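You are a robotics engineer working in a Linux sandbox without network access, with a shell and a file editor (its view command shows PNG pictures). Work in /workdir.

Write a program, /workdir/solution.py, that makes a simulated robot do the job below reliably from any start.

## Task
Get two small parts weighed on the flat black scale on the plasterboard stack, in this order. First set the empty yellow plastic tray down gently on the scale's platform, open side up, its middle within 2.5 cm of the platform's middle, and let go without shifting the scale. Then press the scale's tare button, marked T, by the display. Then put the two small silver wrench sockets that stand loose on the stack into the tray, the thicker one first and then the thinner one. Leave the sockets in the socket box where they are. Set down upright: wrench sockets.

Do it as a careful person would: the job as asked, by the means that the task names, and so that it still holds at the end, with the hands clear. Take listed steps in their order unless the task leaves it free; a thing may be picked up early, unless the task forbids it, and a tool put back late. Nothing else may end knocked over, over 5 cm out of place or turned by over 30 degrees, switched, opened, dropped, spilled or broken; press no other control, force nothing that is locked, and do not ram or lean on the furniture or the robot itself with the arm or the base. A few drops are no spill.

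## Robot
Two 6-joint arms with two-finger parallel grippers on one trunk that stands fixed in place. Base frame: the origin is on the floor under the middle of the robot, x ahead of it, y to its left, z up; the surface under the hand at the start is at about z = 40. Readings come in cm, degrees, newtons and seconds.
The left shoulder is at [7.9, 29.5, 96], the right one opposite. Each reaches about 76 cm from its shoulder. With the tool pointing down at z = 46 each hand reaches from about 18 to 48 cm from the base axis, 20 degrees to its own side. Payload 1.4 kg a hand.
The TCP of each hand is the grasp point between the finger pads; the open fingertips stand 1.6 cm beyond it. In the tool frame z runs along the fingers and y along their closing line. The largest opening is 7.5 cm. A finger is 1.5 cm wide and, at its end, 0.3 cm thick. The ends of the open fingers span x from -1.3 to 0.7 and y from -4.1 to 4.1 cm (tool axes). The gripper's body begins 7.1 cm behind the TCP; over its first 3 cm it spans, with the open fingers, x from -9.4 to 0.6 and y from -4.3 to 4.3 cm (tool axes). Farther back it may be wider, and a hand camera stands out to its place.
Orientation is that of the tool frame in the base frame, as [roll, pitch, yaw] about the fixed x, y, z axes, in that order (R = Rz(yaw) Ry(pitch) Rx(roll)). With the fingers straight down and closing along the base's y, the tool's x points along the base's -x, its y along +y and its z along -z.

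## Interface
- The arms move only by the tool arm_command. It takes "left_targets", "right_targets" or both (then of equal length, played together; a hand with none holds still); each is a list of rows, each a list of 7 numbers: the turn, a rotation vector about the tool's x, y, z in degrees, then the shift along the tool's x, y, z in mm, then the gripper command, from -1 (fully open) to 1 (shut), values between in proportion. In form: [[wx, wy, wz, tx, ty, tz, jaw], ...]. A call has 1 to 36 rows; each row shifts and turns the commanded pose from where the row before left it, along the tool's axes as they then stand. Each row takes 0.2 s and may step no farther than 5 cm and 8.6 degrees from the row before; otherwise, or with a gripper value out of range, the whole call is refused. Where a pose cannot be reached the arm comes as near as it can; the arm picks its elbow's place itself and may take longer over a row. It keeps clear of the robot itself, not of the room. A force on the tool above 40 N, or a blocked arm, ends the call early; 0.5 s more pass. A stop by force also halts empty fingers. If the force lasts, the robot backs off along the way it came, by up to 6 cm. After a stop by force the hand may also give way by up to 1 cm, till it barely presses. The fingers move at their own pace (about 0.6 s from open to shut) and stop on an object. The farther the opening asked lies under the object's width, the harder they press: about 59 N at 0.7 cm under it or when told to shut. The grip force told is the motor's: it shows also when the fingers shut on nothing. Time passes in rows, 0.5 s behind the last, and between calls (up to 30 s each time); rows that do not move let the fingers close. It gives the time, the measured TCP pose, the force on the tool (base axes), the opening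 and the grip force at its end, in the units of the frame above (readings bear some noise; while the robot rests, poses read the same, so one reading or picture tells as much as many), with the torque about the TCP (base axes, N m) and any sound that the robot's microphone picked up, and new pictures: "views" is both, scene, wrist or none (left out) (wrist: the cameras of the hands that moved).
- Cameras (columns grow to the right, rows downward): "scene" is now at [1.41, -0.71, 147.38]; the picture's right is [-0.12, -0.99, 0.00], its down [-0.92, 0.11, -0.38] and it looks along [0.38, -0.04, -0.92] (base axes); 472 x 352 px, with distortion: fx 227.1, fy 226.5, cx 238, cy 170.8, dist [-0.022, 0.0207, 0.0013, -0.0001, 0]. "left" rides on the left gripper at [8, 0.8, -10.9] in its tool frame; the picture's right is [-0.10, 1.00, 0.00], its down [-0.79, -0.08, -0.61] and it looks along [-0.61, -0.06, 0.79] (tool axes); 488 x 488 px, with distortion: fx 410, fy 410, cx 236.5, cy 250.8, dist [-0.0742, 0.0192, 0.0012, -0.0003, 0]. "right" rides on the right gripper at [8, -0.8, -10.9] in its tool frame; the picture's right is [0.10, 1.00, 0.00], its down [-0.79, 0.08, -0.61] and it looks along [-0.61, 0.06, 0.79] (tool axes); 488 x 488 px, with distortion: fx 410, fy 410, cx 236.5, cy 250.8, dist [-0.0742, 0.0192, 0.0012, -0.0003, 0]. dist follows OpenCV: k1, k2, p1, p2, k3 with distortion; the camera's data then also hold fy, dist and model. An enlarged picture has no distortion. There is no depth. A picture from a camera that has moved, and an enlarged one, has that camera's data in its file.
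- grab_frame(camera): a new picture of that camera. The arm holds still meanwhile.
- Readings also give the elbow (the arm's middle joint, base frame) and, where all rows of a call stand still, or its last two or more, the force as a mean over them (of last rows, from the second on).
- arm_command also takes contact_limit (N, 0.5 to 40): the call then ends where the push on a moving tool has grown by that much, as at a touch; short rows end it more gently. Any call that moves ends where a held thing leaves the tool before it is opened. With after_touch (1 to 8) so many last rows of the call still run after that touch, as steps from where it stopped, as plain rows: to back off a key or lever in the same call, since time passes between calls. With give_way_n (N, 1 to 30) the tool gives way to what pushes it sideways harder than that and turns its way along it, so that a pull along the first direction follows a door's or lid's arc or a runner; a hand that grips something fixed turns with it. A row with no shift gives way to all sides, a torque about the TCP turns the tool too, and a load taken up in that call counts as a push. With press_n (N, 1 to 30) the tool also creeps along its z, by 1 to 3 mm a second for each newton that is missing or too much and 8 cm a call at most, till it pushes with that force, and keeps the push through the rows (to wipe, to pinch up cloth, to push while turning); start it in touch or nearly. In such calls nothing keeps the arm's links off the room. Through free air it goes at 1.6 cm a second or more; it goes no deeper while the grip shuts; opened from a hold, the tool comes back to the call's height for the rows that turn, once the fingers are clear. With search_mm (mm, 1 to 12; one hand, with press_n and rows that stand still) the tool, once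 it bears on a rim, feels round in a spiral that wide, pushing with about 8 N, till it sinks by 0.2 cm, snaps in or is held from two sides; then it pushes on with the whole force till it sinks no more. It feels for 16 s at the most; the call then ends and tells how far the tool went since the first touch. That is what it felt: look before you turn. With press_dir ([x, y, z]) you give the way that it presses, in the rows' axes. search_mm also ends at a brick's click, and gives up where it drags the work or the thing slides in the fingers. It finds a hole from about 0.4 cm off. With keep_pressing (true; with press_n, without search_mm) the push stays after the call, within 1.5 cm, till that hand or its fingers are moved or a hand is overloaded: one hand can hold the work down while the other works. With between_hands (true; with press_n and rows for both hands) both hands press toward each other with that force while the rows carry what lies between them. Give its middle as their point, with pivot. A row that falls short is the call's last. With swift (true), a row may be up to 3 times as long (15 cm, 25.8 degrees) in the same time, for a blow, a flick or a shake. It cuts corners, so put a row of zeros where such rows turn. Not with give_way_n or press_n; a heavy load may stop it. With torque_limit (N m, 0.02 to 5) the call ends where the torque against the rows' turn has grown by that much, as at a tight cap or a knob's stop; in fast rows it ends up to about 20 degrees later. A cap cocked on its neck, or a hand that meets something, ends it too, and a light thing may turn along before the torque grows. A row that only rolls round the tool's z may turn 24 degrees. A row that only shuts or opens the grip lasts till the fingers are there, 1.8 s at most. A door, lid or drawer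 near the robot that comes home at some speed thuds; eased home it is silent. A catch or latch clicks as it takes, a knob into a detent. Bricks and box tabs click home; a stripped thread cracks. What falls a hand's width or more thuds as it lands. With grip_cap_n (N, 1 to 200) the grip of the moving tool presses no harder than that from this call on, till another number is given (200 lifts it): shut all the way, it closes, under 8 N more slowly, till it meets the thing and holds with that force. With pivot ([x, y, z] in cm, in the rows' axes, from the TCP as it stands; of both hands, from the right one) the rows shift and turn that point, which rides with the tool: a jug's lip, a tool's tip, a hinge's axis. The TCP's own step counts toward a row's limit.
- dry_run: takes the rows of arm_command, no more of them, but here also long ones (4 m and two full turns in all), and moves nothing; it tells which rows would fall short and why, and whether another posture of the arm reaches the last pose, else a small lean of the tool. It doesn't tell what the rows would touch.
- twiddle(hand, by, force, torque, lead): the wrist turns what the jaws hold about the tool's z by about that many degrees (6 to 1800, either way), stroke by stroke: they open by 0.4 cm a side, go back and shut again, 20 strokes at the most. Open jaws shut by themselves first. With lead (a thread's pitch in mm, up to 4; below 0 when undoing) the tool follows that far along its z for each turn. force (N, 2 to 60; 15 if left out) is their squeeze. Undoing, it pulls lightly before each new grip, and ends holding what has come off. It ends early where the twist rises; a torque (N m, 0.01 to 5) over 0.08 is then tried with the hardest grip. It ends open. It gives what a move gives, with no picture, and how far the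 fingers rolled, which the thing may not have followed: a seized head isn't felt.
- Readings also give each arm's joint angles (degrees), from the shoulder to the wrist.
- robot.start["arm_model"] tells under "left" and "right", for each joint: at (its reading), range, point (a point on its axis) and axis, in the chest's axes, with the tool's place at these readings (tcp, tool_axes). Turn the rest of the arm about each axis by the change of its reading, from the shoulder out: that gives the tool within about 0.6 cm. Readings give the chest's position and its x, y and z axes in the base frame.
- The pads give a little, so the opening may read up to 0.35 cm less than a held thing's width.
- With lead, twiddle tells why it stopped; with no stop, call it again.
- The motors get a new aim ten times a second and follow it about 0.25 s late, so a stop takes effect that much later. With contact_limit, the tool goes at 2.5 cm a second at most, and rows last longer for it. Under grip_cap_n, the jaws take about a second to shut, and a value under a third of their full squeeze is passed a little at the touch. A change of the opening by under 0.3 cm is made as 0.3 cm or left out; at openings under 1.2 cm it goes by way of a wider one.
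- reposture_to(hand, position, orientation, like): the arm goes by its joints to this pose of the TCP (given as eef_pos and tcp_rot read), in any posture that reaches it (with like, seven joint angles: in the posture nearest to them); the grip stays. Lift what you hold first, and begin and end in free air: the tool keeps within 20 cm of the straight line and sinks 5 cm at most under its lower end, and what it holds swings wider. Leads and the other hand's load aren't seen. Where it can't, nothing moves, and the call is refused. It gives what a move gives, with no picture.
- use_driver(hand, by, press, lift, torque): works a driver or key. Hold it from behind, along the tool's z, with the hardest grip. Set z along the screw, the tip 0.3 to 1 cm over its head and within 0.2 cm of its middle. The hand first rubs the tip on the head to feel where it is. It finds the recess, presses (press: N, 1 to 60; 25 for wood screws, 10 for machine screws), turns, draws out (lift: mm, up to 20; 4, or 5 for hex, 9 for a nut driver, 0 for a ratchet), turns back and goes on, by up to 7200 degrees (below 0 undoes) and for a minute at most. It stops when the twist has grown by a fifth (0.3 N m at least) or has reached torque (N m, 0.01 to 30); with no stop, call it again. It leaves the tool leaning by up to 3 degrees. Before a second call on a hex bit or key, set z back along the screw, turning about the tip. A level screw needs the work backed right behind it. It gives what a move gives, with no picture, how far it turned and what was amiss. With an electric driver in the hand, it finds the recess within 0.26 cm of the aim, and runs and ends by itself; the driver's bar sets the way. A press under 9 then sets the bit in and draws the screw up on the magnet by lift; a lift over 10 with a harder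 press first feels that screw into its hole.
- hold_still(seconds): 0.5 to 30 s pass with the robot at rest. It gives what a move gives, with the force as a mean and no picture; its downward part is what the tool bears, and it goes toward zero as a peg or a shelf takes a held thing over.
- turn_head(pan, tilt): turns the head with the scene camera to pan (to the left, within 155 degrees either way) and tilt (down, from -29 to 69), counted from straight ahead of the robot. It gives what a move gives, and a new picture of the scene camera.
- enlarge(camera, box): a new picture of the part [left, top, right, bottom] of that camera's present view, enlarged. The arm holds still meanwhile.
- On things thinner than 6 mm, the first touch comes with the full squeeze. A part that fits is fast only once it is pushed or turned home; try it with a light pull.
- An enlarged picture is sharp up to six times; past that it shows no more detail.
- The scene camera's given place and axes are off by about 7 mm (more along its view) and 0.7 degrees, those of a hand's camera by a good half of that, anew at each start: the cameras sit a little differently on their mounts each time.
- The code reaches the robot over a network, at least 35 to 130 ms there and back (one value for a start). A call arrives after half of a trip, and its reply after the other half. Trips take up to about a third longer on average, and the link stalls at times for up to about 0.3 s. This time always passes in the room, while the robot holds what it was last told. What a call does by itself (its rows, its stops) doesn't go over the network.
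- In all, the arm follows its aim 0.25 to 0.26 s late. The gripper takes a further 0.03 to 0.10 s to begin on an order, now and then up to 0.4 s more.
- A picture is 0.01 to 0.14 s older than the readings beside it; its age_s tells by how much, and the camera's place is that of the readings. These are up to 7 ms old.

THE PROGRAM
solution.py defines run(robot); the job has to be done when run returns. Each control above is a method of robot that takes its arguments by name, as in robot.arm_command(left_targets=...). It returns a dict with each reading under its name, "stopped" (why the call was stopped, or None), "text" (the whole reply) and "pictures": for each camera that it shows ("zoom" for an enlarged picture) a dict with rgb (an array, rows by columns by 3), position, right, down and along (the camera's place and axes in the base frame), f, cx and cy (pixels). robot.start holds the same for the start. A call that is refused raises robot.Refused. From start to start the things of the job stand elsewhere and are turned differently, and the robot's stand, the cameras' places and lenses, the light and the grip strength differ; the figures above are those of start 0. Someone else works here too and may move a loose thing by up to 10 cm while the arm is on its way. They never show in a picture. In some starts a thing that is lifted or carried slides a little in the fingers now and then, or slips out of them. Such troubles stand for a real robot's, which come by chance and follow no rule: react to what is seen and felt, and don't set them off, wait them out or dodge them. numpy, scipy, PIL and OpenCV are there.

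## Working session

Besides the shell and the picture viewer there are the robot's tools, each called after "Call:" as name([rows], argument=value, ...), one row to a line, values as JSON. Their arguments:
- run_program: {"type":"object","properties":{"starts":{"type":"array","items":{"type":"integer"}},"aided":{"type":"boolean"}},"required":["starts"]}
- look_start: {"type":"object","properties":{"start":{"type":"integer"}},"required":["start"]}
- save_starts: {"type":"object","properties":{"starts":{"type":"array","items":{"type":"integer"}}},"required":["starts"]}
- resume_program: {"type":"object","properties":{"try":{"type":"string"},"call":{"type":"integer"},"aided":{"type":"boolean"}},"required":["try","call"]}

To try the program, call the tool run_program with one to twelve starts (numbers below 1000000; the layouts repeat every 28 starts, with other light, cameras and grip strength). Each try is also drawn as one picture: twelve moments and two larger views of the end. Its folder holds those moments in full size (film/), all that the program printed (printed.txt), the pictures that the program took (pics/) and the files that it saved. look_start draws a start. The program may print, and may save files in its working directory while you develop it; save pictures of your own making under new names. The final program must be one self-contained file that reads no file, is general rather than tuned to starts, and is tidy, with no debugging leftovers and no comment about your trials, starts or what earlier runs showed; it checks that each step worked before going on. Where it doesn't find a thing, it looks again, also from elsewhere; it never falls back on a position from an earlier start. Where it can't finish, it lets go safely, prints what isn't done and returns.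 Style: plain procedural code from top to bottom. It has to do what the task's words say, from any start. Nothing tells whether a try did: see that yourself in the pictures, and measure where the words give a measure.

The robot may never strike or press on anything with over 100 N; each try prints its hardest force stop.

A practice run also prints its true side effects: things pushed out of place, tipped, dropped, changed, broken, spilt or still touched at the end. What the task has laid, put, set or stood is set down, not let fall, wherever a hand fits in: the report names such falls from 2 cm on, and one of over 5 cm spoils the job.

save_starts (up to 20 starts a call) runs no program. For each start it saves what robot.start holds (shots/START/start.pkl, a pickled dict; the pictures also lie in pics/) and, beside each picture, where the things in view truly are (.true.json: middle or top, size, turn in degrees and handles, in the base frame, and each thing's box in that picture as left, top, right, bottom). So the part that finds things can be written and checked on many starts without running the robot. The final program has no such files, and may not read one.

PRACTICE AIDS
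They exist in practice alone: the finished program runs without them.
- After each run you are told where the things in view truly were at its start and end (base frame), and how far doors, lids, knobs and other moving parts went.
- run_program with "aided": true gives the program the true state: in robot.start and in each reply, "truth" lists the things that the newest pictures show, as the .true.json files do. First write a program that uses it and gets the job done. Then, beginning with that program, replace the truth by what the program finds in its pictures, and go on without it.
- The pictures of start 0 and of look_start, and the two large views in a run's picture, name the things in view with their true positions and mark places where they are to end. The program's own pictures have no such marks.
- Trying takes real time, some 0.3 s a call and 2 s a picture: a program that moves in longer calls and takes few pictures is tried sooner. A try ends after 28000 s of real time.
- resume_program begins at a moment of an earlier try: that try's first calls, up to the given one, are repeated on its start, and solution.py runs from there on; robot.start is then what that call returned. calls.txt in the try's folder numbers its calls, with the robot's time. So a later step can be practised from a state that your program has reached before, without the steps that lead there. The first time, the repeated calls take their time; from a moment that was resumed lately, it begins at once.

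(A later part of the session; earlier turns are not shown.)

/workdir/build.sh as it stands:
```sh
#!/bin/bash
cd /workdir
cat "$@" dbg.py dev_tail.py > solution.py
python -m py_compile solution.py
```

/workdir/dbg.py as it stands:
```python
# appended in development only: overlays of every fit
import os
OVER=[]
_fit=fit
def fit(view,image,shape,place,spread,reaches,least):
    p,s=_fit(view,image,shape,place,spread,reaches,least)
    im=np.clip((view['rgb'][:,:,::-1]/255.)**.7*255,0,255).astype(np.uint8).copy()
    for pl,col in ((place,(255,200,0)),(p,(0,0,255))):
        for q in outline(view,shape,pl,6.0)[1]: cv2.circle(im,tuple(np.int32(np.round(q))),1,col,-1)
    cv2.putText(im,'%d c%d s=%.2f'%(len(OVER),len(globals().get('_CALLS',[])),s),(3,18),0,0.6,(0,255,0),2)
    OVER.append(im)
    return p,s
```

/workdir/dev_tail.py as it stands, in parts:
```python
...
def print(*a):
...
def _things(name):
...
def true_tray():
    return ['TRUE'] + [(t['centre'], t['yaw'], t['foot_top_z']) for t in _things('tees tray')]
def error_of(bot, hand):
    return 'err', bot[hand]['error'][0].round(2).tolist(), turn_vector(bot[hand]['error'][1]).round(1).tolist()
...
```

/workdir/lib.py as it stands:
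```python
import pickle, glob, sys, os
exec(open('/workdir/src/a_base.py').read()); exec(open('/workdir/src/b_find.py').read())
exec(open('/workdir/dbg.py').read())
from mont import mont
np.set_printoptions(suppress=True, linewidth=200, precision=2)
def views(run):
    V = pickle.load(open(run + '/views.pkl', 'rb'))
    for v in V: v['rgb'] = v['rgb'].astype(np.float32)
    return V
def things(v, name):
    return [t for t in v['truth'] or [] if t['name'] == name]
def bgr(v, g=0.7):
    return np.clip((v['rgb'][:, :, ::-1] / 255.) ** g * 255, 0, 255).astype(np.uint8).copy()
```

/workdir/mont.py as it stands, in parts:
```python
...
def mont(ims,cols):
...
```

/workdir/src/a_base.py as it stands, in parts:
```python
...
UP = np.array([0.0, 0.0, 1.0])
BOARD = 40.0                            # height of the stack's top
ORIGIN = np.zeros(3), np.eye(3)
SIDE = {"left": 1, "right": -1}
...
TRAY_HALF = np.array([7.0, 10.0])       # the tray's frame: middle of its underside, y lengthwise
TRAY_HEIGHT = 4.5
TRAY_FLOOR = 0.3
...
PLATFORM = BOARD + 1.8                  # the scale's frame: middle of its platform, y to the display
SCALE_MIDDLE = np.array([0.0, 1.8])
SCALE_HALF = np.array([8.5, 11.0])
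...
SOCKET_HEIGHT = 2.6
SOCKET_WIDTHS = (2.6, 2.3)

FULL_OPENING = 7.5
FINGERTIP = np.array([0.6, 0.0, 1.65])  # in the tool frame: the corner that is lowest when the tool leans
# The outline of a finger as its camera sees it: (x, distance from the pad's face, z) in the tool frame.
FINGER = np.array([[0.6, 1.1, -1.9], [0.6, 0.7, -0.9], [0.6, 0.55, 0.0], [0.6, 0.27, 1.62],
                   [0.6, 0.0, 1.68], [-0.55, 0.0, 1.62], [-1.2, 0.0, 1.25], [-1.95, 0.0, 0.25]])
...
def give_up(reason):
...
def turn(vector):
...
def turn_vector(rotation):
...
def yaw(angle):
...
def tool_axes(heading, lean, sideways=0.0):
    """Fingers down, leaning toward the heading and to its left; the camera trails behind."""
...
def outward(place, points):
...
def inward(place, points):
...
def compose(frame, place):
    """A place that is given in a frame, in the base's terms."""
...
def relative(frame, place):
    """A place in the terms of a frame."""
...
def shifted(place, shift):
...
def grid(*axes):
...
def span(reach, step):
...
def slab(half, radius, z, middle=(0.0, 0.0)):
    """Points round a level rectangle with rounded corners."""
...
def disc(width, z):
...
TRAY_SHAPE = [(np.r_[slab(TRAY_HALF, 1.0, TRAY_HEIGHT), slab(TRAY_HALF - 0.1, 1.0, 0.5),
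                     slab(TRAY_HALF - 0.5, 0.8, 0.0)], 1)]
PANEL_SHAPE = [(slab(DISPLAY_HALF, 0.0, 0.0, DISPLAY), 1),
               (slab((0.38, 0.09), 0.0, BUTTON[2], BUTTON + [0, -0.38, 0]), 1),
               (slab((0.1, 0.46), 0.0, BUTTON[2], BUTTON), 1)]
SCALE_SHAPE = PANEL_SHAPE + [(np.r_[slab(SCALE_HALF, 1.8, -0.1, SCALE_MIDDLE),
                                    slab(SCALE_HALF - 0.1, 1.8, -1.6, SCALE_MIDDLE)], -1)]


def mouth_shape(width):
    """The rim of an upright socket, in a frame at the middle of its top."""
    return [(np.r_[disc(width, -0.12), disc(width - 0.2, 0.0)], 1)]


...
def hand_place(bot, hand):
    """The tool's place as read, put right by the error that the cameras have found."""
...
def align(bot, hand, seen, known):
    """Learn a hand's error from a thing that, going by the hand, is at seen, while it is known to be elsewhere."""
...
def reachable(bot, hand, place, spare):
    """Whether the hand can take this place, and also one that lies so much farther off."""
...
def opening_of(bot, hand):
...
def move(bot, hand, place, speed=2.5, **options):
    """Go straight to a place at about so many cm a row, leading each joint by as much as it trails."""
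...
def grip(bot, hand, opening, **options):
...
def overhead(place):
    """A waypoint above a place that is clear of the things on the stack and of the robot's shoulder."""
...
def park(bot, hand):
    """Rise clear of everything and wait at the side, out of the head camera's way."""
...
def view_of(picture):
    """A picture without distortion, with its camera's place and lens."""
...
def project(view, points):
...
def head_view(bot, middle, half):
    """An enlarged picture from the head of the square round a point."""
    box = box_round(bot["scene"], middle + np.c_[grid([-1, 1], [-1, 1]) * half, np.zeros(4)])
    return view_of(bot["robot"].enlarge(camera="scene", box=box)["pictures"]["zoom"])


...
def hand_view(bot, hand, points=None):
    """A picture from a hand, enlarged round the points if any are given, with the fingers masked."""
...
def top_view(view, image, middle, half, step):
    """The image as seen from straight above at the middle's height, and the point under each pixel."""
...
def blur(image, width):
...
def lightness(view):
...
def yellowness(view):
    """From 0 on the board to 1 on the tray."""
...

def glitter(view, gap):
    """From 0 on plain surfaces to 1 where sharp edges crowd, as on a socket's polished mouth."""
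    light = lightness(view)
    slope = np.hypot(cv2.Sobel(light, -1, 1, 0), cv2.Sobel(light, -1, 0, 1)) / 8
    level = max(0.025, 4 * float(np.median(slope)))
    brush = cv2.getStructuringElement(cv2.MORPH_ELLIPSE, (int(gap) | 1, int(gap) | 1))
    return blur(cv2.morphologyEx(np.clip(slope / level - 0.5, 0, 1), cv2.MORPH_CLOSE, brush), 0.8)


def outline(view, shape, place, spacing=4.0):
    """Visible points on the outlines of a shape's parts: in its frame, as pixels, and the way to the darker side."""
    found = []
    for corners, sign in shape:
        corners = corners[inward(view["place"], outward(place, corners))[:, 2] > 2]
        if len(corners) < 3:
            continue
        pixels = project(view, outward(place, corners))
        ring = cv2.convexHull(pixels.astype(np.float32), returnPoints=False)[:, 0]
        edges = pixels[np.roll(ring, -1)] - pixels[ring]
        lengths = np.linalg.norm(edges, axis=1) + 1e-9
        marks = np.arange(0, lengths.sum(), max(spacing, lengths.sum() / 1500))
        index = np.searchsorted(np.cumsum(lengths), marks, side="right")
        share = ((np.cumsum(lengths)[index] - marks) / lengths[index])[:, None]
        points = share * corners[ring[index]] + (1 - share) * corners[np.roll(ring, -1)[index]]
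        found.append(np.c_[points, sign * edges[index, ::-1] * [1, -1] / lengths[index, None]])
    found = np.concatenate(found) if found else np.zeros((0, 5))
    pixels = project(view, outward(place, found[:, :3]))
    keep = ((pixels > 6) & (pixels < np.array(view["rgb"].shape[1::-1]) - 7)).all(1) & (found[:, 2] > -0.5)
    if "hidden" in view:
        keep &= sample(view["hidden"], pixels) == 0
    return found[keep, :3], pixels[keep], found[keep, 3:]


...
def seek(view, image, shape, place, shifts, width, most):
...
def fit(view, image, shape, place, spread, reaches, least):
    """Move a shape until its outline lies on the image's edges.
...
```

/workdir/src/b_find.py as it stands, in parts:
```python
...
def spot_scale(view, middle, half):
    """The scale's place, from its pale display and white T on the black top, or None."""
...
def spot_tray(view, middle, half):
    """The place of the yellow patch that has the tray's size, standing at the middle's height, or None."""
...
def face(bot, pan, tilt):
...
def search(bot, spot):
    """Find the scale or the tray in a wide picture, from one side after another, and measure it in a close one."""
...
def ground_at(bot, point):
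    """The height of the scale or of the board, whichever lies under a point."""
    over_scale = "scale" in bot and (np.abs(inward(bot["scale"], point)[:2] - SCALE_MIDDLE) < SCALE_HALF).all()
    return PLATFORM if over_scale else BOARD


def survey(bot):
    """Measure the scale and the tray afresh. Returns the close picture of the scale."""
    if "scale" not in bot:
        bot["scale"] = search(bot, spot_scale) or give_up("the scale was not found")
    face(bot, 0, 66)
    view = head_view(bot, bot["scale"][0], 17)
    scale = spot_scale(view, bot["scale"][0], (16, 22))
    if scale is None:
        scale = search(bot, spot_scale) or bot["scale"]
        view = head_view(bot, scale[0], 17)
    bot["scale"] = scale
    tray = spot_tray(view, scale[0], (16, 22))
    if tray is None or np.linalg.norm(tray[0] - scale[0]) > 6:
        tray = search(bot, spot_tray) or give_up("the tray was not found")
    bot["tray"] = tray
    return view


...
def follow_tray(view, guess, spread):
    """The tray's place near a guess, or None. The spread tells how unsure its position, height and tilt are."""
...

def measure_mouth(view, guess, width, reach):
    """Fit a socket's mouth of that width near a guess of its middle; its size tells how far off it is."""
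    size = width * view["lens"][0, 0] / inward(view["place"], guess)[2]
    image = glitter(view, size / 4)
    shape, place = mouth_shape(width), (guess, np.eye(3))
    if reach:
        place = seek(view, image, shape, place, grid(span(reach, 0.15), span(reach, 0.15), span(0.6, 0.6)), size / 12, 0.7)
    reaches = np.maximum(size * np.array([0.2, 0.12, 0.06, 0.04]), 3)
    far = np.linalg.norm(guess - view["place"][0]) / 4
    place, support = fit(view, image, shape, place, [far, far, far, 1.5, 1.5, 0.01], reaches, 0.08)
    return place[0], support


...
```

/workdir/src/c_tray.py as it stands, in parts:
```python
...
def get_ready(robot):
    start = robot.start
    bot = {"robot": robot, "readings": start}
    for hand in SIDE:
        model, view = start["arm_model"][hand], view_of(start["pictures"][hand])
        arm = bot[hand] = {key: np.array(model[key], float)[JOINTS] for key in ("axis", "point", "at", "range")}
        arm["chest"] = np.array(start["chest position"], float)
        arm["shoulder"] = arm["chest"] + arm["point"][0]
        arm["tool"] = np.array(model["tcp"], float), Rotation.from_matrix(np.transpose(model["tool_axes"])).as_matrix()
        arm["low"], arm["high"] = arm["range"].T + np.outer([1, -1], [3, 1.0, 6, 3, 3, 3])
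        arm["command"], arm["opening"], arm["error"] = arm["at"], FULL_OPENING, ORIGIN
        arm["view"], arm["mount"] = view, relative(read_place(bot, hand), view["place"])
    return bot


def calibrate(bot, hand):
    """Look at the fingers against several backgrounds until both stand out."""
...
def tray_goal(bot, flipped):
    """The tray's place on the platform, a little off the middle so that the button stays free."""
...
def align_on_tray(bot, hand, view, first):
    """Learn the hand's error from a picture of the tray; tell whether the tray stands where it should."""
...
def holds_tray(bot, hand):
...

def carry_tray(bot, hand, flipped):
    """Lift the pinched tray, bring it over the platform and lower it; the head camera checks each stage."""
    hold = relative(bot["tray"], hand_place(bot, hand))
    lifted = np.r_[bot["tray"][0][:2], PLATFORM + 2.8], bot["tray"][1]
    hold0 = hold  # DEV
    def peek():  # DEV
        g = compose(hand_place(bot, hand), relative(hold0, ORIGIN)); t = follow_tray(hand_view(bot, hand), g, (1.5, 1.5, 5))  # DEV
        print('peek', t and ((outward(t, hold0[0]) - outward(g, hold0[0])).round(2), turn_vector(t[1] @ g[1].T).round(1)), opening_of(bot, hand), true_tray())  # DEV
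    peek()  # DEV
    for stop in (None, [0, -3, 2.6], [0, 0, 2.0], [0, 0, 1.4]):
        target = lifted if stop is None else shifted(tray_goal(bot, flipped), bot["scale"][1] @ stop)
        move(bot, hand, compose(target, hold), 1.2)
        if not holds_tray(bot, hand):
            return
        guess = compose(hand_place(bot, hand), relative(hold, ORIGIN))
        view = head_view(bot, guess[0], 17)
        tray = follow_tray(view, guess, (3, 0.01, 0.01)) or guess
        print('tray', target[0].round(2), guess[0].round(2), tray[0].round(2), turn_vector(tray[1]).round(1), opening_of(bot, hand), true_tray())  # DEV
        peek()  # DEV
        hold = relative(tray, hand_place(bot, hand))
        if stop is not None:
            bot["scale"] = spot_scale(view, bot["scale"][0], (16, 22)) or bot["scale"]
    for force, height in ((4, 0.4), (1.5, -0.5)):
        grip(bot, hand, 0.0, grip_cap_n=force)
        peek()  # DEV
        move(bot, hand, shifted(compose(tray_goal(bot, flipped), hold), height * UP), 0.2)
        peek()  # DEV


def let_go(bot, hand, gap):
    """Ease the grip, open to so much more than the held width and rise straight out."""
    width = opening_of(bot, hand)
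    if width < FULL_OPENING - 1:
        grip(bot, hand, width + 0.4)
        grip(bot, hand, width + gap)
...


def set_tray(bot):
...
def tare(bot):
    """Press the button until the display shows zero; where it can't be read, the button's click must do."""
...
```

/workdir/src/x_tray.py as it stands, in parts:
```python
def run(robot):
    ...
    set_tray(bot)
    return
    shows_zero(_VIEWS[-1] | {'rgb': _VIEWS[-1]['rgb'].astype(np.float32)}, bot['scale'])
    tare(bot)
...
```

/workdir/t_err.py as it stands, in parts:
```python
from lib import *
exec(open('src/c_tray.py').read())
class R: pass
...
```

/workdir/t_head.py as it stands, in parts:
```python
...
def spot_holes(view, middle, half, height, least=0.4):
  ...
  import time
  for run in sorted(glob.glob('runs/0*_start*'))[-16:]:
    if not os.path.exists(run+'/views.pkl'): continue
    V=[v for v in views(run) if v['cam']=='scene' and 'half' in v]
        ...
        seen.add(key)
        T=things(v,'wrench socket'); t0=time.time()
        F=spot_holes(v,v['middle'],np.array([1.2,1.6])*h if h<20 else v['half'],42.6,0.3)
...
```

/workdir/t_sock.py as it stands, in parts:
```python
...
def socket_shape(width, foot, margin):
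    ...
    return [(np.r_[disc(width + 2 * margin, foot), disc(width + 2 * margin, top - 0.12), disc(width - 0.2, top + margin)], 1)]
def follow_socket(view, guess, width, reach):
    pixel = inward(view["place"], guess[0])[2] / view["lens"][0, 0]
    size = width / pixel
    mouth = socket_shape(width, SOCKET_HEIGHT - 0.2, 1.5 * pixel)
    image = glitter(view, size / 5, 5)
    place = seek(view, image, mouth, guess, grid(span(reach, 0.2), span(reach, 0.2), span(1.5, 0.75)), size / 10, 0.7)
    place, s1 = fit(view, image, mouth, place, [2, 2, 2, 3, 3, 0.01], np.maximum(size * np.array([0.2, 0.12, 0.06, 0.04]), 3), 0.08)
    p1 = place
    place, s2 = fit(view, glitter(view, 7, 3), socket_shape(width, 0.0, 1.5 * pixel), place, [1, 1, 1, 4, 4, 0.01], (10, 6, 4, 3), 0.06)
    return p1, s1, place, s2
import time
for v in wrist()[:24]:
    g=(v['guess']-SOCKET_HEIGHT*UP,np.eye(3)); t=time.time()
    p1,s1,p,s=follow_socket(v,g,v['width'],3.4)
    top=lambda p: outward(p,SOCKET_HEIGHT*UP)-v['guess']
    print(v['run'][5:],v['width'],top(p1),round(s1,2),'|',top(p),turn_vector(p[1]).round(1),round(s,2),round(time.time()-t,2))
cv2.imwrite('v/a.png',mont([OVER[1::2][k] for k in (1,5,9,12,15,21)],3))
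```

```bash
cd /workdir && cat > t_head2.py <<'E'
from t_head import *
rows={2.6:[],2.3:[]}; false=[]
for run in sorted(glob.glob('runs/0*_start*'))[-16:]:
    if not os.path.exists(run+'/views.pkl'): continue
    seen=set(); per={2.6:[],2.3:[]}
    for v in views(run):
        if v['cam']!='scene' or np.max(v.get('half',99))>17: continue
        h=np.max(v['half']); key=(h,tuple(np.round(v['middle'][:2]/8)))
        if key in seen: continue
        seen.add(key)
        T=things(v,'wrench socket')
        for c,w,s,rim,hole in spot_holes(v,v['middle'],np.array([1.2,1.6])*max(h,12),42.6,0.52):
            px=project(v,c)
            if not (8<px[0]<464 and 8<px[1]<343): continue
            m=[t for t in T if np.linalg.norm(np.array(t['centre'][:2])-c[:2])<3]
            if m: per[m[0]['size'][0]].append((round(w,2),round(s,2)))
            elif w>1.36: false.append((run[5:],v['call'],c[:2].round().tolist(),*np.round([w,s,rim,hole],2).tolist()))
    print(run[5:],str(per).replace('np.float64','').replace('np.float32','').replace('(','').replace(')',''))
for f in false: print(f)
E
python t_head2.py
```

```text
007_start0 {2.6: [1.7, 0.77], 2.3: []}
008_start0 {2.6: [], 2.3: []}
008_start3 {2.6: [], 2.3: []}
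009_start0 {2.6: [1.7, 0.77, 1.77, 0.76, 1.77, 0.76], 2.3: [1.56, 0.75]}
010_start0 {2.6: [], 2.3: []}
011_start10 {2.6: [1.81, 0.68, 1.77, 0.77, 1.8, 0.75, 1.85, 0.76, 1.75, 0.74, 1.76, 0.75], 2.3: [1.64, 0.79, 1.61, 0.79, 1.58, 0.78]}
011_start3 {2.6: [1.8, 0.74, 1.8, 0.76], 2.3: []}
012_start1 {2.6: [1.76, 0.76, 1.76, 0.75, 1.76, 0.72], 2.3: [1.62, 0.74, 1.58, 0.77, 1.64, 0.75]}
012_start13 {2.6: [1.78, 0.77, 1.81, 0.77, 1.76, 0.71], 2.3: [1.6, 0.76]}
012_start18 {2.6: [1.78, 0.77, 1.75, 0.78, 1.71, 0.78], 2.3: [1.54, 0.78, 1.6, 0.78]}
012_start3 {2.6: [1.83, 0.75, 1.81, 0.76, 1.86, 0.74], 2.3: [1.58, 0.75]}
012_start4 {2.6: [1.79, 0.76, 1.78, 0.76, 1.81, 0.78], 2.3: [1.63, 0.75, 1.62, 0.76]}
012_start6 {2.6: [1.79, 0.76, 1.78, 0.77, 1.8, 0.78], 2.3: [1.58, 0.78, 1.57, 0.78, 1.6, 0.8]}
013_start1 {2.6: [1.75, 0.75, 1.77, 0.75], 2.3: [1.57, 0.75, 1.59, 0.76]}
013_start13 {2.6: [1.83, 0.77, 1.81, 0.72], 2.3: []}
013_start4 {2.6: [1.78, 0.71, 1.83, 0.77], 2.3: [1.63, 0.77]}
('007_start0', 9, [49.0, 13.0], 1.37, 0.66, 0.54, 0.03)
('007_start0', 25, [49.0, 13.0], 1.37, 0.62, 0.39, 0.04)
('009_start0', 9, [49.0, 13.0], 1.37, 0.67, 0.55, 0.05)
('009_start0', 24, [49.0, 13.0], 1.38, 0.63, 0.43, 0.03)
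('011_start10', 9, [54.0, 13.0], 1.37, 0.71, 0.57, -0.06)
('011_start10', 22, [54.0, -37.0], 1.73, 0.59, -0.12, -0.83)
('011_start10', 22, [65.0, -40.0], 1.91, 0.55, -0.25, -0.73)
('011_start10', 24, [39.0, -15.0], 1.62, 0.54, -0.15, -0.9)
('011_start10', 24, [54.0, 13.0], 1.38, 0.66, 0.52, -0.05)
('011_start10', 38, [54.0, 13.0], 1.76, 0.53, 0.16, -0.3)
('011_start10', 39, [54.0, 13.0], 1.76, 0.54, 0.14, -0.3)
('011_start10', 40, [54.0, 13.0], 1.77, 0.55, 0.06, -0.38)
('011_start3', 9, [43.0, 13.0], 1.37, 0.65, 0.46, -0.05)
('011_start3', 22, [43.0, 13.0], 1.39, 0.67, 0.5, -0.06)
('012_start1', 10, [51.0, 19.0], 1.37, 0.68, 0.55, 0.01)
('012_start1', 32, [69.0, -29.0], 1.42, 0.54, 0.18, -0.29)
('012_start1', 34, [51.0, 19.0], 1.37, 0.64, 0.36, 0.02)
('012_start1', 34, [60.0, -10.0], 1.57, 0.56, 0.01, -0.62)
('012_start1', 120, [51.0, 19.0], 1.39, 0.58, -0.04, -0.54)
('012_start13', 9, [49.0, 12.0], 1.4, 0.68, 0.47, -0.08)
('012_start13', 10, [49.0, 12.0], 1.39, 0.67, 0.53, -0.08)
('012_start13', 23, [53.0, -43.0], 1.38, 0.58, -0.12, -0.67)
('012_start18', 25, [40.0, -13.0], 1.9, 0.52, -0.29, -0.85)
('012_start18', 25, [42.0, -14.0], 1.59, 0.53, -0.13, -0.92)
('012_start18', 25, [53.0, 15.0], 1.36, 0.6, 0.43, 0.02)
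('012_start18', 52, [53.0, 15.0], 1.38, 0.61, -0.08, -0.48)
('012_start3', 9, [43.0, 13.0], 1.38, 0.62, 0.45, -0.05)
('012_start3', 10, [43.0, 13.0], 1.38, 0.68, 0.49, -0.07)
('012_start3', 23, [62.0, -44.0], 1.79, 0.58, -0.02, -0.79)
('012_start4', 23, [62.0, -32.0], 1.71, 0.55, -0.2, -0.91)
('012_start4', 50, [43.0, 12.0], 1.36, 0.58, 0.02, -0.5)
('012_start6', 32, [56.0, -35.0], 1.51, 0.55, 0.02, -0.57)
('013_start1', 9, [51.0, 19.0], 1.37, 0.67, 0.53, 0.02)
('013_start1', 10, [51.0, 19.0], 1.38, 0.66, 0.55, 0.0)
('013_start1', 27, [51.0, 19.0], 1.38, 0.62, 0.34, 0.04)
('013_start13', 9, [49.0, 12.0], 1.38, 0.68, 0.48, -0.09)
('013_start13', 10, [49.0, 12.0], 1.37, 0.68, 0.52, -0.07)
('013_start13', 24, [53.0, -44.0], 1.43, 0.57, -0.09, -0.7)
('013_start13', 24, [65.0, -46.0], 1.91, 0.52, -0.21, -0.59)
('013_start4', 24, [57.0, -34.0], 1.73, 0.59, -0.2, -0.91)
```

```bash
cd /workdir && python - <<'E'
from lib import *
V=[v for v in views('runs/012_start1') if v['cam']=='scene' and np.max(v.get('half',0))>20]
print([v['call'] for v in V])
ims=[cv2.resize(bgr(v),None,fx=1.5,fy=1.5,interpolation=cv2.INTER_CUBIC) for v in V[:5] if v['call'] in (8,49,51,53)]
cv2.imwrite('v/a.png',mont(ims,2))
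print(sorted({t['name'] for v in V for t in v['truth']}))
E
```

```text
[8, 11, 20, 47, 49, 51, 53]
['battery pack', 'grey wire offcut', 'mixing scale pan', 'mixing scale tare button', 'tees tray', 'twin and earth drum', 'wrench socket']
```

View /workdir/v/a.png

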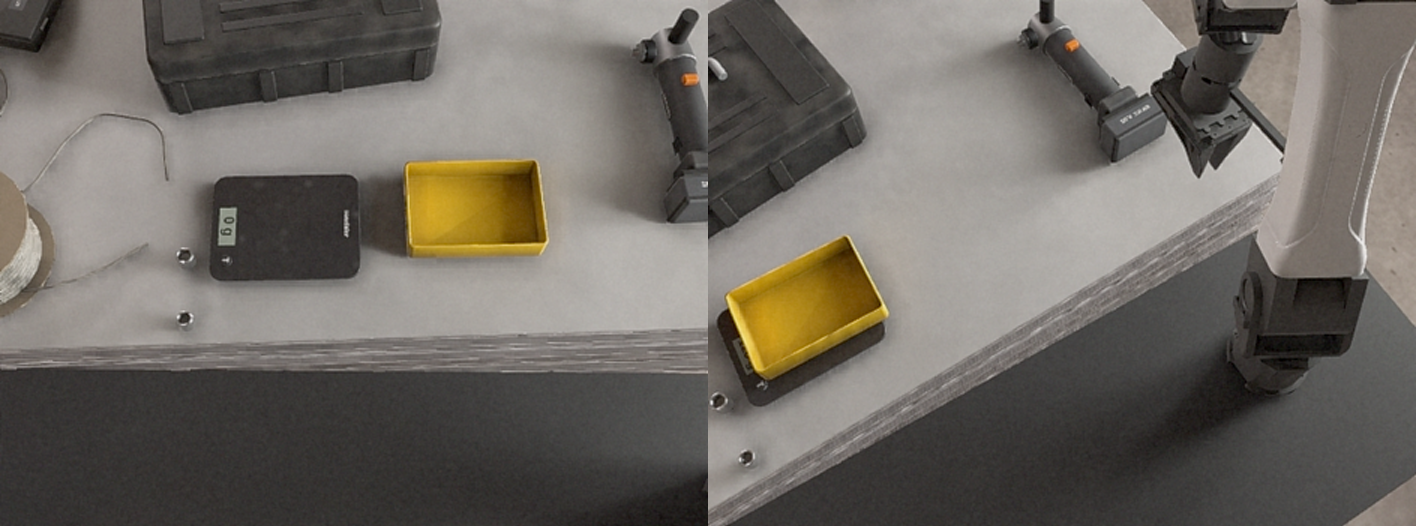

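```bash
cd /workdir && python - <<'E'
from lib import *
import json
D=[]
for s in range(28):
    T=json.load(open(glob.glob(f'shots/{s}/pics/*scene.true.json')[0]))
    T=T if isinstance(T,list) else T['things']
    d=[t for t in T if 'drum' in t['name']]; S=[t for t in T if t['name']=='wrench socket']
    if d and S: D.append((s,d[0]['size'],[(np.array(t['centre'][:2])-d[0]['centre'][:2]).round(0).tolist() for t in S if np.linalg.norm(np.array(t['centre'][:2])-d[0]['centre'][:2])<24]))
print([x for x in D if x[2]])
for v in views('runs/012_start6'):
    if v['cam']=='scene' and v['call']<=20:
        n=len(OVER); p=spot_scale(v,v['middle'],v['half'] if np.ndim(v['half']) else (18,18))
        print(v['call'],v['middle'].round(),v['half'],p and p[0], len(OVER)-n)
V=[v for v in views('runs/012_start6') if v['cam']=='scene']
cv2.imwrite('v/a.png',mont([bgr(v) for v in V[:3]]+OVER[:3],3))
E
```

```text
[(3, [20.0, 20.0, 11.0], [[-9.0, -20.0]]), (5, [20.0, 20.0, 11.0], [[-9.0, -21.0]]), (13, [20.0, 20.0, 11.0], [[-11.0, -18.0]]), (16, [20.0, 20.0, 11.0], [[-10.0, -18.0]]), (21, [20.0, 20.0, 11.0], [[-8.0, -17.0]]), (22, [20.0, 20.0, 11.0], [[-12.0, -18.0]]), (24, [20.0, 20.0, 11.0], [[-9.0, -20.0]]), (26, [20.0, 20.0, 11.0], [[-8.0, -22.0]])]
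8 [48.  0. 40.] [28.  46.8] [49.    2.36 41.8 ] 2
9 [49.  2. 42.] 15 [48.97  2.22 41.8 ] 2
10 [49.  2. 42.] 17 [48.97  2.22 41.8 ] 2
11 [48.  0. 40.] [28.  46.8] [49.    2.35 41.8 ] 2
12 [ 57. -25.  40.] 15 None 0
14 [ 48. -35.  40.] [28.  46.8] None 4
15 [ 57. -26.  40.] 15 None 0
17 [48. 35. 40.] [28.  46.8] [49.06  3.2  41.8 ] 4
19 [65.  0. 40.] [28.  46.8] [49.51  2.5  41.8 ] 2
20 [ 58. -25.  40.] 15 None 0
```

View /workdir/v/a.png

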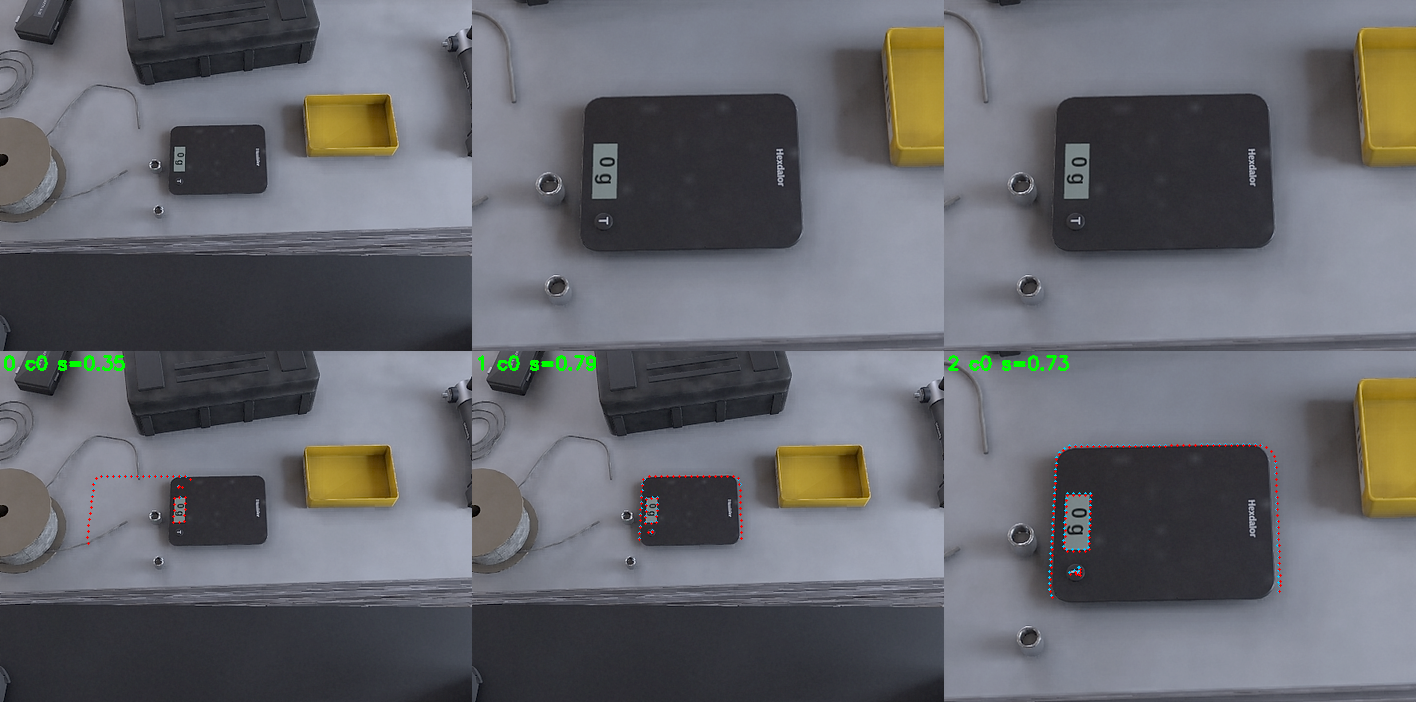

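```bash
cd /workdir && cat > t_cal.py <<'E'
from t_head import *
for run in sorted(glob.glob('runs/0*_start*'))[-16:]:
    if not os.path.exists(run+'/views.pkl'): continue
    V=[v for v in views(run) if v['cam']=='scene' and np.max(v.get('half',99))==15]
    if len(V)<2: continue
    v=V[0]; sc=spot_scale(v,v['middle'],(18,18))
    seen,s=fit(v,lightness(v),SCALE_SHAPE,sc,[4,4,4,0.01,0.01,2],(8,6,4,3),0.04)
    d=inward(v['place'],sc[0])[2]-inward(v['place'],seen[0])[2]
    out=[]
    for k in (0,1):
        a,b=[dict(w,place=shifted(w['place'],k*d*w['place'][1][:,2])) for w in V[:2]]
        sc=spot_scale(a,a['middle'],(18,18)); tr=spot_tray(b,b['middle'],(18,18))
        g=(np.r_[b['middle'][:2],40],yaw(2)); sup=fit(b,yellowness(b),TRAY_SHAPE,g,[3,3,.01,.01,.01,10],(20,12,6,3),.08)[1]
        es=sc[0][:2]-things(v,'mixing scale pan')[0]['top'][:2]
        out.append((es.round(1).tolist(), tr and (tr[0][:2]-things(v,'tees tray')[0]['centre'][:2]-es).round(1).tolist(),round(sup,2)))
    print(run[5:],round(d,1),round(s,2),out)
E
python t_cal.py
```

```text
007_start0 -0.2 0.99 [([-0.3, -0.0], [0.2, -0.3], 0.82), ([-0.3, -0.0], [0.2, -0.4], 0.82)]
009_start0 -0.2 1.0 [([-0.3, -0.0], [0.3, -0.4], 0.82), ([-0.3, -0.0], [0.3, -0.4], 0.82)]
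011_start10 -2.0 0.99 [([-1.0, -0.0], [-0.2, 0.3], 0.87), ([-0.7, 0.1], [-0.2, -0.5], 0.95)]
011_start3 -0.4 1.0 [([-1.2, -0.4], [0.3, -0.3], 0.82), ([-1.2, -0.4], [0.2, -0.4], 0.93)]
012_start1 -0.8 0.99 [([1.9, 0.7], [-0.3, -0.1], 1.0), ([2.0, 0.8], [-0.3, -0.4], 0.99)]
012_start13 -0.7 0.99 [([0.1, -1.3], [0.2, -0.4], 0.81), ([0.1, -1.3], [0.2, -0.7], 0.93)]
012_start18 -2.0 0.99 [([-0.9, 1.3], [0.4, 0.3], 0.87), ([-0.7, 1.6], [0.2, -0.4], 0.93)]
012_start3 -0.4 1.0 [([-1.2, -0.4], [0.3, -0.3], 0.82), ([-1.2, -0.4], [0.2, -0.4], 0.93)]
012_start4 -2.1 0.92 [([-1.6, -1.2], [0.2, 0.4], 0.86), ([-1.6, -1.0], [0.1, -0.3], 0.97)]
012_start6 -3.9 0.99 [([-0.1, -1.0], None, 0.5), ([0.1, -0.5], [-0.1, -0.4], 0.91)]
013_start1 -0.8 1.0 [([1.9, 0.7], [-0.3, -0.1], 0.99), ([2.0, 0.8], [-0.3, -0.3], 0.99)]
013_start13 -0.7 0.99 [([0.1, -1.3], [0.3, -0.4], 0.81), ([0.1, -1.3], [0.2, -0.7], 0.93)]
013_start4 -2.1 0.91 [([-1.6, -1.2], [0.2, 0.3], 0.85), ([-1.6, -1.0], [0.1, -0.4], 0.97)]
```

```bash
cd /workdir && python - <<'E'
import re
a=open('src/a_base.py').read()
a=a.replace('''SCALE_SHAPE = PANEL_SHAPE + [(np.r_[slab(SCALE_HALF, 1.8, -0.1, SCALE_MIDDLE),
                                    slab(SCALE_HALF - 0.1, 1.8, -1.6, SCALE_MIDDLE)], -1)]''','''SCALE_SHAPE = PANEL_SHAPE + [(np.r_[slab(SCALE_HALF - 0.13, 1.8, -0.1, SCALE_MIDDLE),
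                                    slab(SCALE_HALF - 0.2, 1.8, -1.6, SCALE_MIDDLE)], -1)]''')
a=a.replace('''def mouth_shape(width):
    """The rim of an upright socket, in a frame at the middle of its top."""
    return [(np.r_[disc(width, -0.12), disc(width - 0.2, 0.0)], 1)]
''','''def socket_shape(width, lowest, margin):
    """A socket from that height up, grown by a margin, in a frame at the middle of its foot."""
    return [(np.r_[disc(width + 2 * margin, lowest - margin), disc(width + 2 * margin, SOCKET_HEIGHT - 0.12),
                   disc(width - 0.2, SOCKET_HEIGHT + margin)], 1)]
''')
a=a.replace('''    return view_of(bot["robot"].enlarge(camera="scene", box=box)["pictures"]["zoom"])
''','''    view = view_of(bot["robot"].enlarge(camera="scene", box=box)["pictures"]["zoom"])
    return dict(view, place=compose(view["place"], (bot["head offset"] * UP, np.eye(3))))
''')
i,j=a.index('def glitter'),a.index('def outline')
a=a[:i]+'''def glitter(view, level, gap):
    """From 0 on plain surfaces to 1 on edges so many times sharper than the grain, with gaps between them filled."""
    slopes = np.gradient(blur(lightness(view), 0.5))
    sharp = np.minimum(np.hypot(*slopes), np.hypot(*[slope - blur(slope, 4) for slope in slopes]))
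    edges = np.clip(sharp / (level * max(0.004, float(np.median(sharp)))) - 0.5, 0, 1)
    brush = cv2.getStructuringElement(cv2.MORPH_ELLIPSE, (int(gap) | 1, int(gap) | 1))
    return blur(cv2.morphologyEx(edges, cv2.MORPH_CLOSE, brush), 0.8)


'''+a[j:]
a=a.replace('''SOCKET_WIDTHS = (2.6, 2.3)
''','''SOCKET_WIDTHS = (2.6, 2.3)
SOCKET_BORES = (1.78, 1.59)             # as the head camera sees them
''')
a=a.replace('''# The outline of a finger''','''PAD = np.array([-0.2, 0.0, 0.6])        # the point between the pads that goes on a socket's axis
# The outline of a finger''')
open('src/a_base.py','w').write(a)

b=open('src/b_find.py').read()
b=b.replace('''def survey(bot):
    """Measure the scale and the tray afresh. Returns the close picture of the scale."""
    if "scale" not in bot:
        bot["scale"] = search(bot, spot_scale) or give_up("the scale was not found")
''','''def find_scale(bot):
    """Find the scale, and from its known size how far along its view the head camera truly sits."""
    bot["scale"] = search(bot, spot_scale) or give_up("the scale was not found")
    view = head_view(bot, bot["scale"][0], 15)
    seen, support = fit(view, lightness(view), SCALE_SHAPE, bot["scale"], [4, 4, 4, 0.01, 0.01, 2], (8, 6, 4, 3), 0.04)
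    if support > 0.7:
        bot["head offset"] = (bot["scale"][0] - seen[0]) @ view["place"][1][:, 2]


def survey(bot):
    """Measure the scale and the tray afresh. Returns the close picture of the scale."""
''')
b=b[:b.index('def measure_mouth')]+'''def follow_socket(view, guess, width, reach):
    """A socket's place near a guess, from its polished mouth and then its whole outline, or None."""
    pixel = inward(view["place"], guess[0])[2] / view["lens"][0, 0]
    size = width / pixel
    image, mouth = glitter(view, 5, size / 5), socket_shape(width, SOCKET_HEIGHT - 0.15, 1.5 * pixel)
    place = seek(view, image, mouth, guess, grid(span(reach, 0.2), span(reach, 0.2), span(1.5, 0.75)), size / 10, 0.7)
    place, first = fit(view, image, mouth, place, [2, 2, 2, 3, 3, 0.01], size * np.array([0.2, 0.12, 0.06, 0.04]), 0.08)
    place, second = fit(view, glitter(view, 3, 7), socket_shape(width, -0.03, 1.5 * pixel), place,
                        [1, 1, 1, 4, 4, 0.01], (10, 6, 4, 3), 0.06)
    print('socket support', round(first, 2), round(second, 2), turn_vector(place[1] @ guess[1].T).round(1))  # DEV
    return place if first > 0.3 and second > 0.45 else None


def spot_sockets(view, middle, half, ground):
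    """Foot and bore of each socket that stands on the ground's height: a round dark hole in a bright rim."""
    step, bores = 0.08, np.arange(1.2, 2.4, 0.08)
    top, points = top_view(view, lightness(view), np.r_[middle[:2], ground + SOCKET_HEIGHT], half, step)
    slopes = np.array(np.gradient(top)) / step
    slopes /= np.linalg.norm(slopes, axis=0) + 0.8
    offsets = np.array(np.meshgrid(span(1.6, step), span(1.6, step), indexing="ij"))
    distance = np.linalg.norm(offsets, axis=0) + 1e-6
    rings = [np.exp(-((distance - bore / 2) / 0.06) ** 2) for bore in bores]
    scores = np.array([sum(cv2.filter2D(slope, -1, offset / distance * ring / ring.sum())
                           for slope, offset in zip(slopes, offsets)) for ring in rings])
    best, found = scores.max(0), []
    for row, column in np.argwhere((best == cv2.dilate(best, np.ones((25, 25)))) & (best > 0.6)):
        bore = np.average(bores, weights=np.maximum(scores[:, row, column] - 0.7 * best[row, column], 0))
        pixel = project(view, points[row, column])
        if 1.42 < bore < 2.05 and ((pixel > 20) & (pixel < np.array(view["rgb"].shape[1::-1]) - 20)).all():
            found.append((points[row, column] - SOCKET_HEIGHT * UP, bore))
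            print('hole', found[-1][0].round(1), round(bore, 2), round(float(best[row, column]), 2))  # DEV
    return found


def beyond(place, middle, half, points):
    """How far points lie outside a level rectangle in a frame; negative within it."""
    excess = np.abs(inward(place, points)[..., :2] - middle) - half
    return np.linalg.norm(np.maximum(excess, 0), axis=-1) + np.minimum(excess.max(-1), 0)


def sockets_in_tray(bot):
    tray = bot["tray"]
    found = spot_sockets(head_view(bot, tray[0], 12), tray[0], (13, 13), tray[0][2] + TRAY_FLOOR)
    return [socket for socket in found if beyond(tray, 0, TRAY_HALF, socket[0]) < -1]


def loose_sockets(bot, wanted):
    """The sockets that stand on the stack, the widest first; the search spreads from beside the scale's display."""
    beside = outward(bot["scale"], [-9, 22, 0])
    tiles = sorted(grid([34, 54], [-45, -15, 15, 45], [BOARD]), key=lambda tile: np.linalg.norm(tile - beside))
    found = []
    for (pan, tilt), tile in itertools.product(((0, 66), (30, 62), (-30, 62)), [beside] + tiles):
        face(bot, pan, tilt)
        for foot, bore in spot_sockets(head_view(bot, tile, 12), tile, (16, 22), BOARD):
            if (beyond(bot["scale"], SCALE_MIDDLE, SCALE_HALF, foot) > 0.5
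                    and all(np.linalg.norm(foot - other[0]) > 2 for other in found)):
                found.append((foot, bore))
        if len(found) >= wanted:
            break
    return sorted(found, key=lambda socket: -socket[1])
'''
b=b.replace('''    over_scale = "scale" in bot and (np.abs(inward(bot["scale"], point)[:2] - SCALE_MIDDLE) < SCALE_HALF).all()
    return PLATFORM if over_scale else BOARD''','''    return PLATFORM if "scale" in bot and beyond(bot["scale"], SCALE_MIDDLE, SCALE_HALF, point) < 0 else BOARD''')
open('src/b_find.py','w').write(b)

c=open('src/c_tray.py').read()
c=c.replace('bot = {"robot": robot, "readings": start}','bot = {"robot": robot, "readings": start, "head offset": 0.0}')
i,j=c.index('def carry_tray'),c.index('def let_go')
c=c[:i]+'''def watch_tray(bot, hand, hold, over_scale):
    """The carried tray's place as the head sees it; over the scale also how far its free end sags."""
    wrist = hand_place(bot, hand)
    guess = compose(wrist, relative(hold, ORIGIN))
    view = head_view(bot, guess[0], 17)
    tilted = follow_tray(view, guess, (3, 0.6, 5)) if over_scale else None
    if tilted is not None:
        sag = turn([np.clip(turn_vector(tilted[1] @ guess[1].T)[0], -6, 6), 0, 0])
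        guess = wrist[0] + sag @ (guess[0] - wrist[0]), sag @ guess[1]
    return follow_tray(view, guess, (3, 0.01, 0.01)) or guess


def carry_tray(bot, hand, flipped):
    """Lift the pinched tray, bring it over the platform and lower it; the head camera checks each stage."""
    hold = relative(bot["tray"], hand_place(bot, hand))
    goal = tray_goal(bot, flipped)
    lifted = np.r_[bot["tray"][0][:2], PLATFORM + 3.5], bot["tray"][1]
    for stop in (None, [0, -2, 3.3], [0, 0, 1.8], [0, 0, 0.7]):
        move(bot, hand, compose(lifted if stop is None else shifted(goal, bot["scale"][1] @ stop), hold), 1.2)
        if not holds_tray(bot, hand):
            return
        tray = watch_tray(bot, hand, hold, stop is not None)
        print('tray', (tray[0] - goal[0]).round(2), turn_vector(tray[1] @ goal[1].T).round(1), opening_of(bot, hand), true_tray())  # DEV
        hold = relative(tray, hand_place(bot, hand))
    move(bot, hand, shifted(compose(goal, hold), -0.2 * UP), 0.15)
    print('down', robot_truth(bot))  # DEV


'''+c[j:]
open('src/c_tray.py','w').write(c)
E
cat > src/d_sockets.py <<'E'


# ---------------------------------------------------------------- the sockets

def clearance(bot, place, opening, others):
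    """The least distance from the fingers to the scale, the tray's walls and the other sockets."""
    edge = np.concatenate([np.linspace(a, b, 3, endpoint=False) for a, b in zip(FINGER, FINGER[1:])])
    edge = np.r_[edge, [[-1.95, 0.5, 0.25], [-2.8, 1.0, -1.5], [0.6, 2.0, -3.7], [0.6, 2.9, -5.5]]] + [0, opening / 2, 0]
    points = outward(place, np.r_[edge, edge * [1, -1, 1]])
    things = [(beyond(bot["scale"], SCALE_MIDDLE, SCALE_HALF, points), PLATFORM - 0.5),
              (np.abs(beyond(bot["tray"], 0, TRAY_HALF - 0.15, points)) - 0.15, bot["tray"][0][2] + TRAY_HEIGHT)]
    things += [(np.linalg.norm((points - foot)[:, :2], axis=1) - SOCKET_WIDTHS[0] / 2, foot[2] + SOCKET_HEIGHT)
               for foot in others]
    return min(np.maximum(aside, points[:, 2] - top).min() for aside, top in things)


def socket_grasp(foot, heading, lean):
    axes = tool_axes(heading, lean)
    return foot + 1.9 * UP - axes @ PAD, axes


def plan_socket(bot, foot, width, others):
    """Choose a hand, its place at the socket, a spot in the tray and the hand's place there."""
    tray, floor = bot["tray"], TRAY_FLOOR
    spots = outward(tray, grid([-3.5, -2, 0, 2, 3.5], span(5.5, 1.375), [floor]))
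    spots = [spot for spot in spots if all(np.linalg.norm(spot - other) > 4.4 for other in others)]
    headings = sorted(range(-90, 91, 15), key=abs)
    for (spare, room), hand in itertools.product(((2.0, 0.9), (1.5, 0.5), (0.5, 0.3), (0.0, 0.0)), SIDE):
        def works(point, heading, lean, room):
            place = socket_grasp(point, heading, lean)
            return clearance(bot, place, width + 1.2, others) > room and reachable(bot, hand, place, spare)

        nearest = sorted(spots, key=lambda spot: np.linalg.norm(spot - bot[hand]["shoulder"]))[:4]
        for lean in (18, 24, 30, 36):
            drops = ((spot, heading) for spot in nearest for heading in headings[:5] if works(spot, heading, lean, 0.9))
            drop = next(drops, None)
            heading = drop and next((heading for heading in headings if works(foot, heading, lean, room)), None)
            if heading is not None:
                print('socket plan', spare, room, hand, lean, heading, inward(tray, drop[0]).round(1), drop[1])  # DEV
                return hand, socket_grasp(foot, heading, lean), drop[0], drop[1] - heading
    give_up("a socket lies out of reach")


def see_socket(bot, hand, guess, width, reach):
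    corners = outward(guess, grid([-1, 1], [-1, 1], [0]) * (reach + 1.5) + SOCKET_HEIGHT / 2 * UP)
    return follow_socket(hand_view(bot, hand, corners), guess, width, reach)


def holds_socket(bot, hand, width):
    return abs(opening_of(bot, hand) - width) < 0.45


def take_socket(bot, hand, foot, width, grasp):
    """Lead the fingers down either side of the socket by the hand's camera and shut them."""
    socket = foot, np.eye(3)
    bot[hand]["opening"] = width + 1.2
    move(bot, hand, overhead(grasp))
    for height, reach in ((7.0, 3.4), (3.0, 1.0), (2.6, 0.6)):
        seen = move(bot, hand, shifted(grasp, height * UP), 1.2) and see_socket(bot, hand, socket, width, reach)
        if not seen:
            return False
        shift = outward(seen, 1.9 * UP) - outward(socket, 1.9 * UP)
        if np.linalg.norm(shift) > reach + 0.8:
            return False
        align(bot, hand, shifted(socket, shift), socket)
        print('socket', shift.round(2), error_of(bot, hand), 'off', (hand_place(bot, hand)[0] - grasp[0]).round(2))  # DEV
        if height < 5 and np.linalg.norm((hand_place(bot, hand)[0] - grasp[0])[:2]) < 0.25:
            break
    if not move(bot, hand, grasp, 0.6):
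        return False
    seen = see_socket(bot, hand, socket, width, 0.6)  # DEV
    print('at socket', seen and (outward(seen, 1.9 * UP) - outward(socket, 1.9 * UP)).round(2), (hand_place(bot, hand)[0] - grasp[0]).round(2))  # DEV
    grip(bot, hand, 0.0, grip_cap_n=200)
    return holds_socket(bot, hand, width)


def carry_socket(bot, hand, foot, width, spot, swing):
    """Lift the socket over the tray's rim and stand it on the spot; the hand's camera checks each stage."""
    hold = relative((foot, np.eye(3)), hand_place(bot, hand))
    above = bot["tray"][0][2] + TRAY_HEIGHT + 1.2
    stops = [(np.r_[foot[:2], above], np.eye(3)), (np.r_[spot[:2], above], yaw(swing)), (spot + 1.5 * UP, yaw(swing))]
    for index, stop in enumerate(stops):
        if not (move(bot, hand, compose(stop, hold), 1.2) and holds_socket(bot, hand, width)):
            return
        guess = compose(hand_place(bot, hand), relative(hold, ORIGIN))
        seen = see_socket(bot, hand, guess, width, 0.8)  # DEV
        print('held', seen and (outward(seen, 1.9 * UP) - outward(guess, 1.9 * UP)).round(2), guess[0].round(2), opening_of(bot, hand), true_sockets())  # DEV
        if index:
            align_on_tray(bot, hand, hand_view(bot, hand), index == 1)
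            print('now', compose(hand_place(bot, hand), relative(hold, ORIGIN))[0].round(2))  # DEV
    move(bot, hand, compose((spot - 0.15 * UP, yaw(swing)), hold), 0.2)
    print('down', spot.round(2), robot_truth(bot), true_sockets())  # DEV


def load_tray(bot):
    """Stand the sockets in the tray one after the other, each time going by what the head sees there."""
    for _ in range(10):
        survey(bot)
        inside = sockets_in_tray(bot)
        if len(inside) >= len(SOCKET_WIDTHS):
            return
        loose = loose_sockets(bot, len(SOCKET_WIDTHS) - len(inside)) or give_up("a socket was not found")
        foot, width = loose[0][0], SOCKET_WIDTHS[len(inside)]
        hand, grasp, spot, swing = plan_socket(bot, foot, width, [other[0] for other in inside + loose[1:]])
        if take_socket(bot, hand, foot, width, grasp):
            carry_socket(bot, hand, foot, width, spot, swing)
        let_go(bot, hand, 1.2)
        park(bot, hand)
    give_up("the sockets would not stay in the tray")


def run(robot):
    bot = get_ready(robot)
    for hand in SIDE:
        calibrate(bot, hand)
        park(bot, hand)
    find_scale(bot)
    print('head offset', bot["head offset"])  # DEV
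    survey(bot)
    set_tray(bot)
    tare(bot)
    load_tray(bot)
    print("Done.")
E
python - <<'E'
s=open('/workdir/dev_tail.py').read()
s=s.replace("def error_of","""def true_sockets():
    return ['TRUE'] + [(t['size'][0], t['centre'], t.get('foot_top_z')) for t in _things('wrench socket')]
def robot_truth(bot):
    if bot['robot'].start.get('truth'): bot['robot'].grab_frame(camera='scene')
    return true_tray()
def error_of""")
open('/workdir/dev_tail.py','w').write(s)
E
./build.sh src/a_base.py src/b_find.py src/c_tray.py src/d_sockets.py && echo ok
```

```text
ok
```

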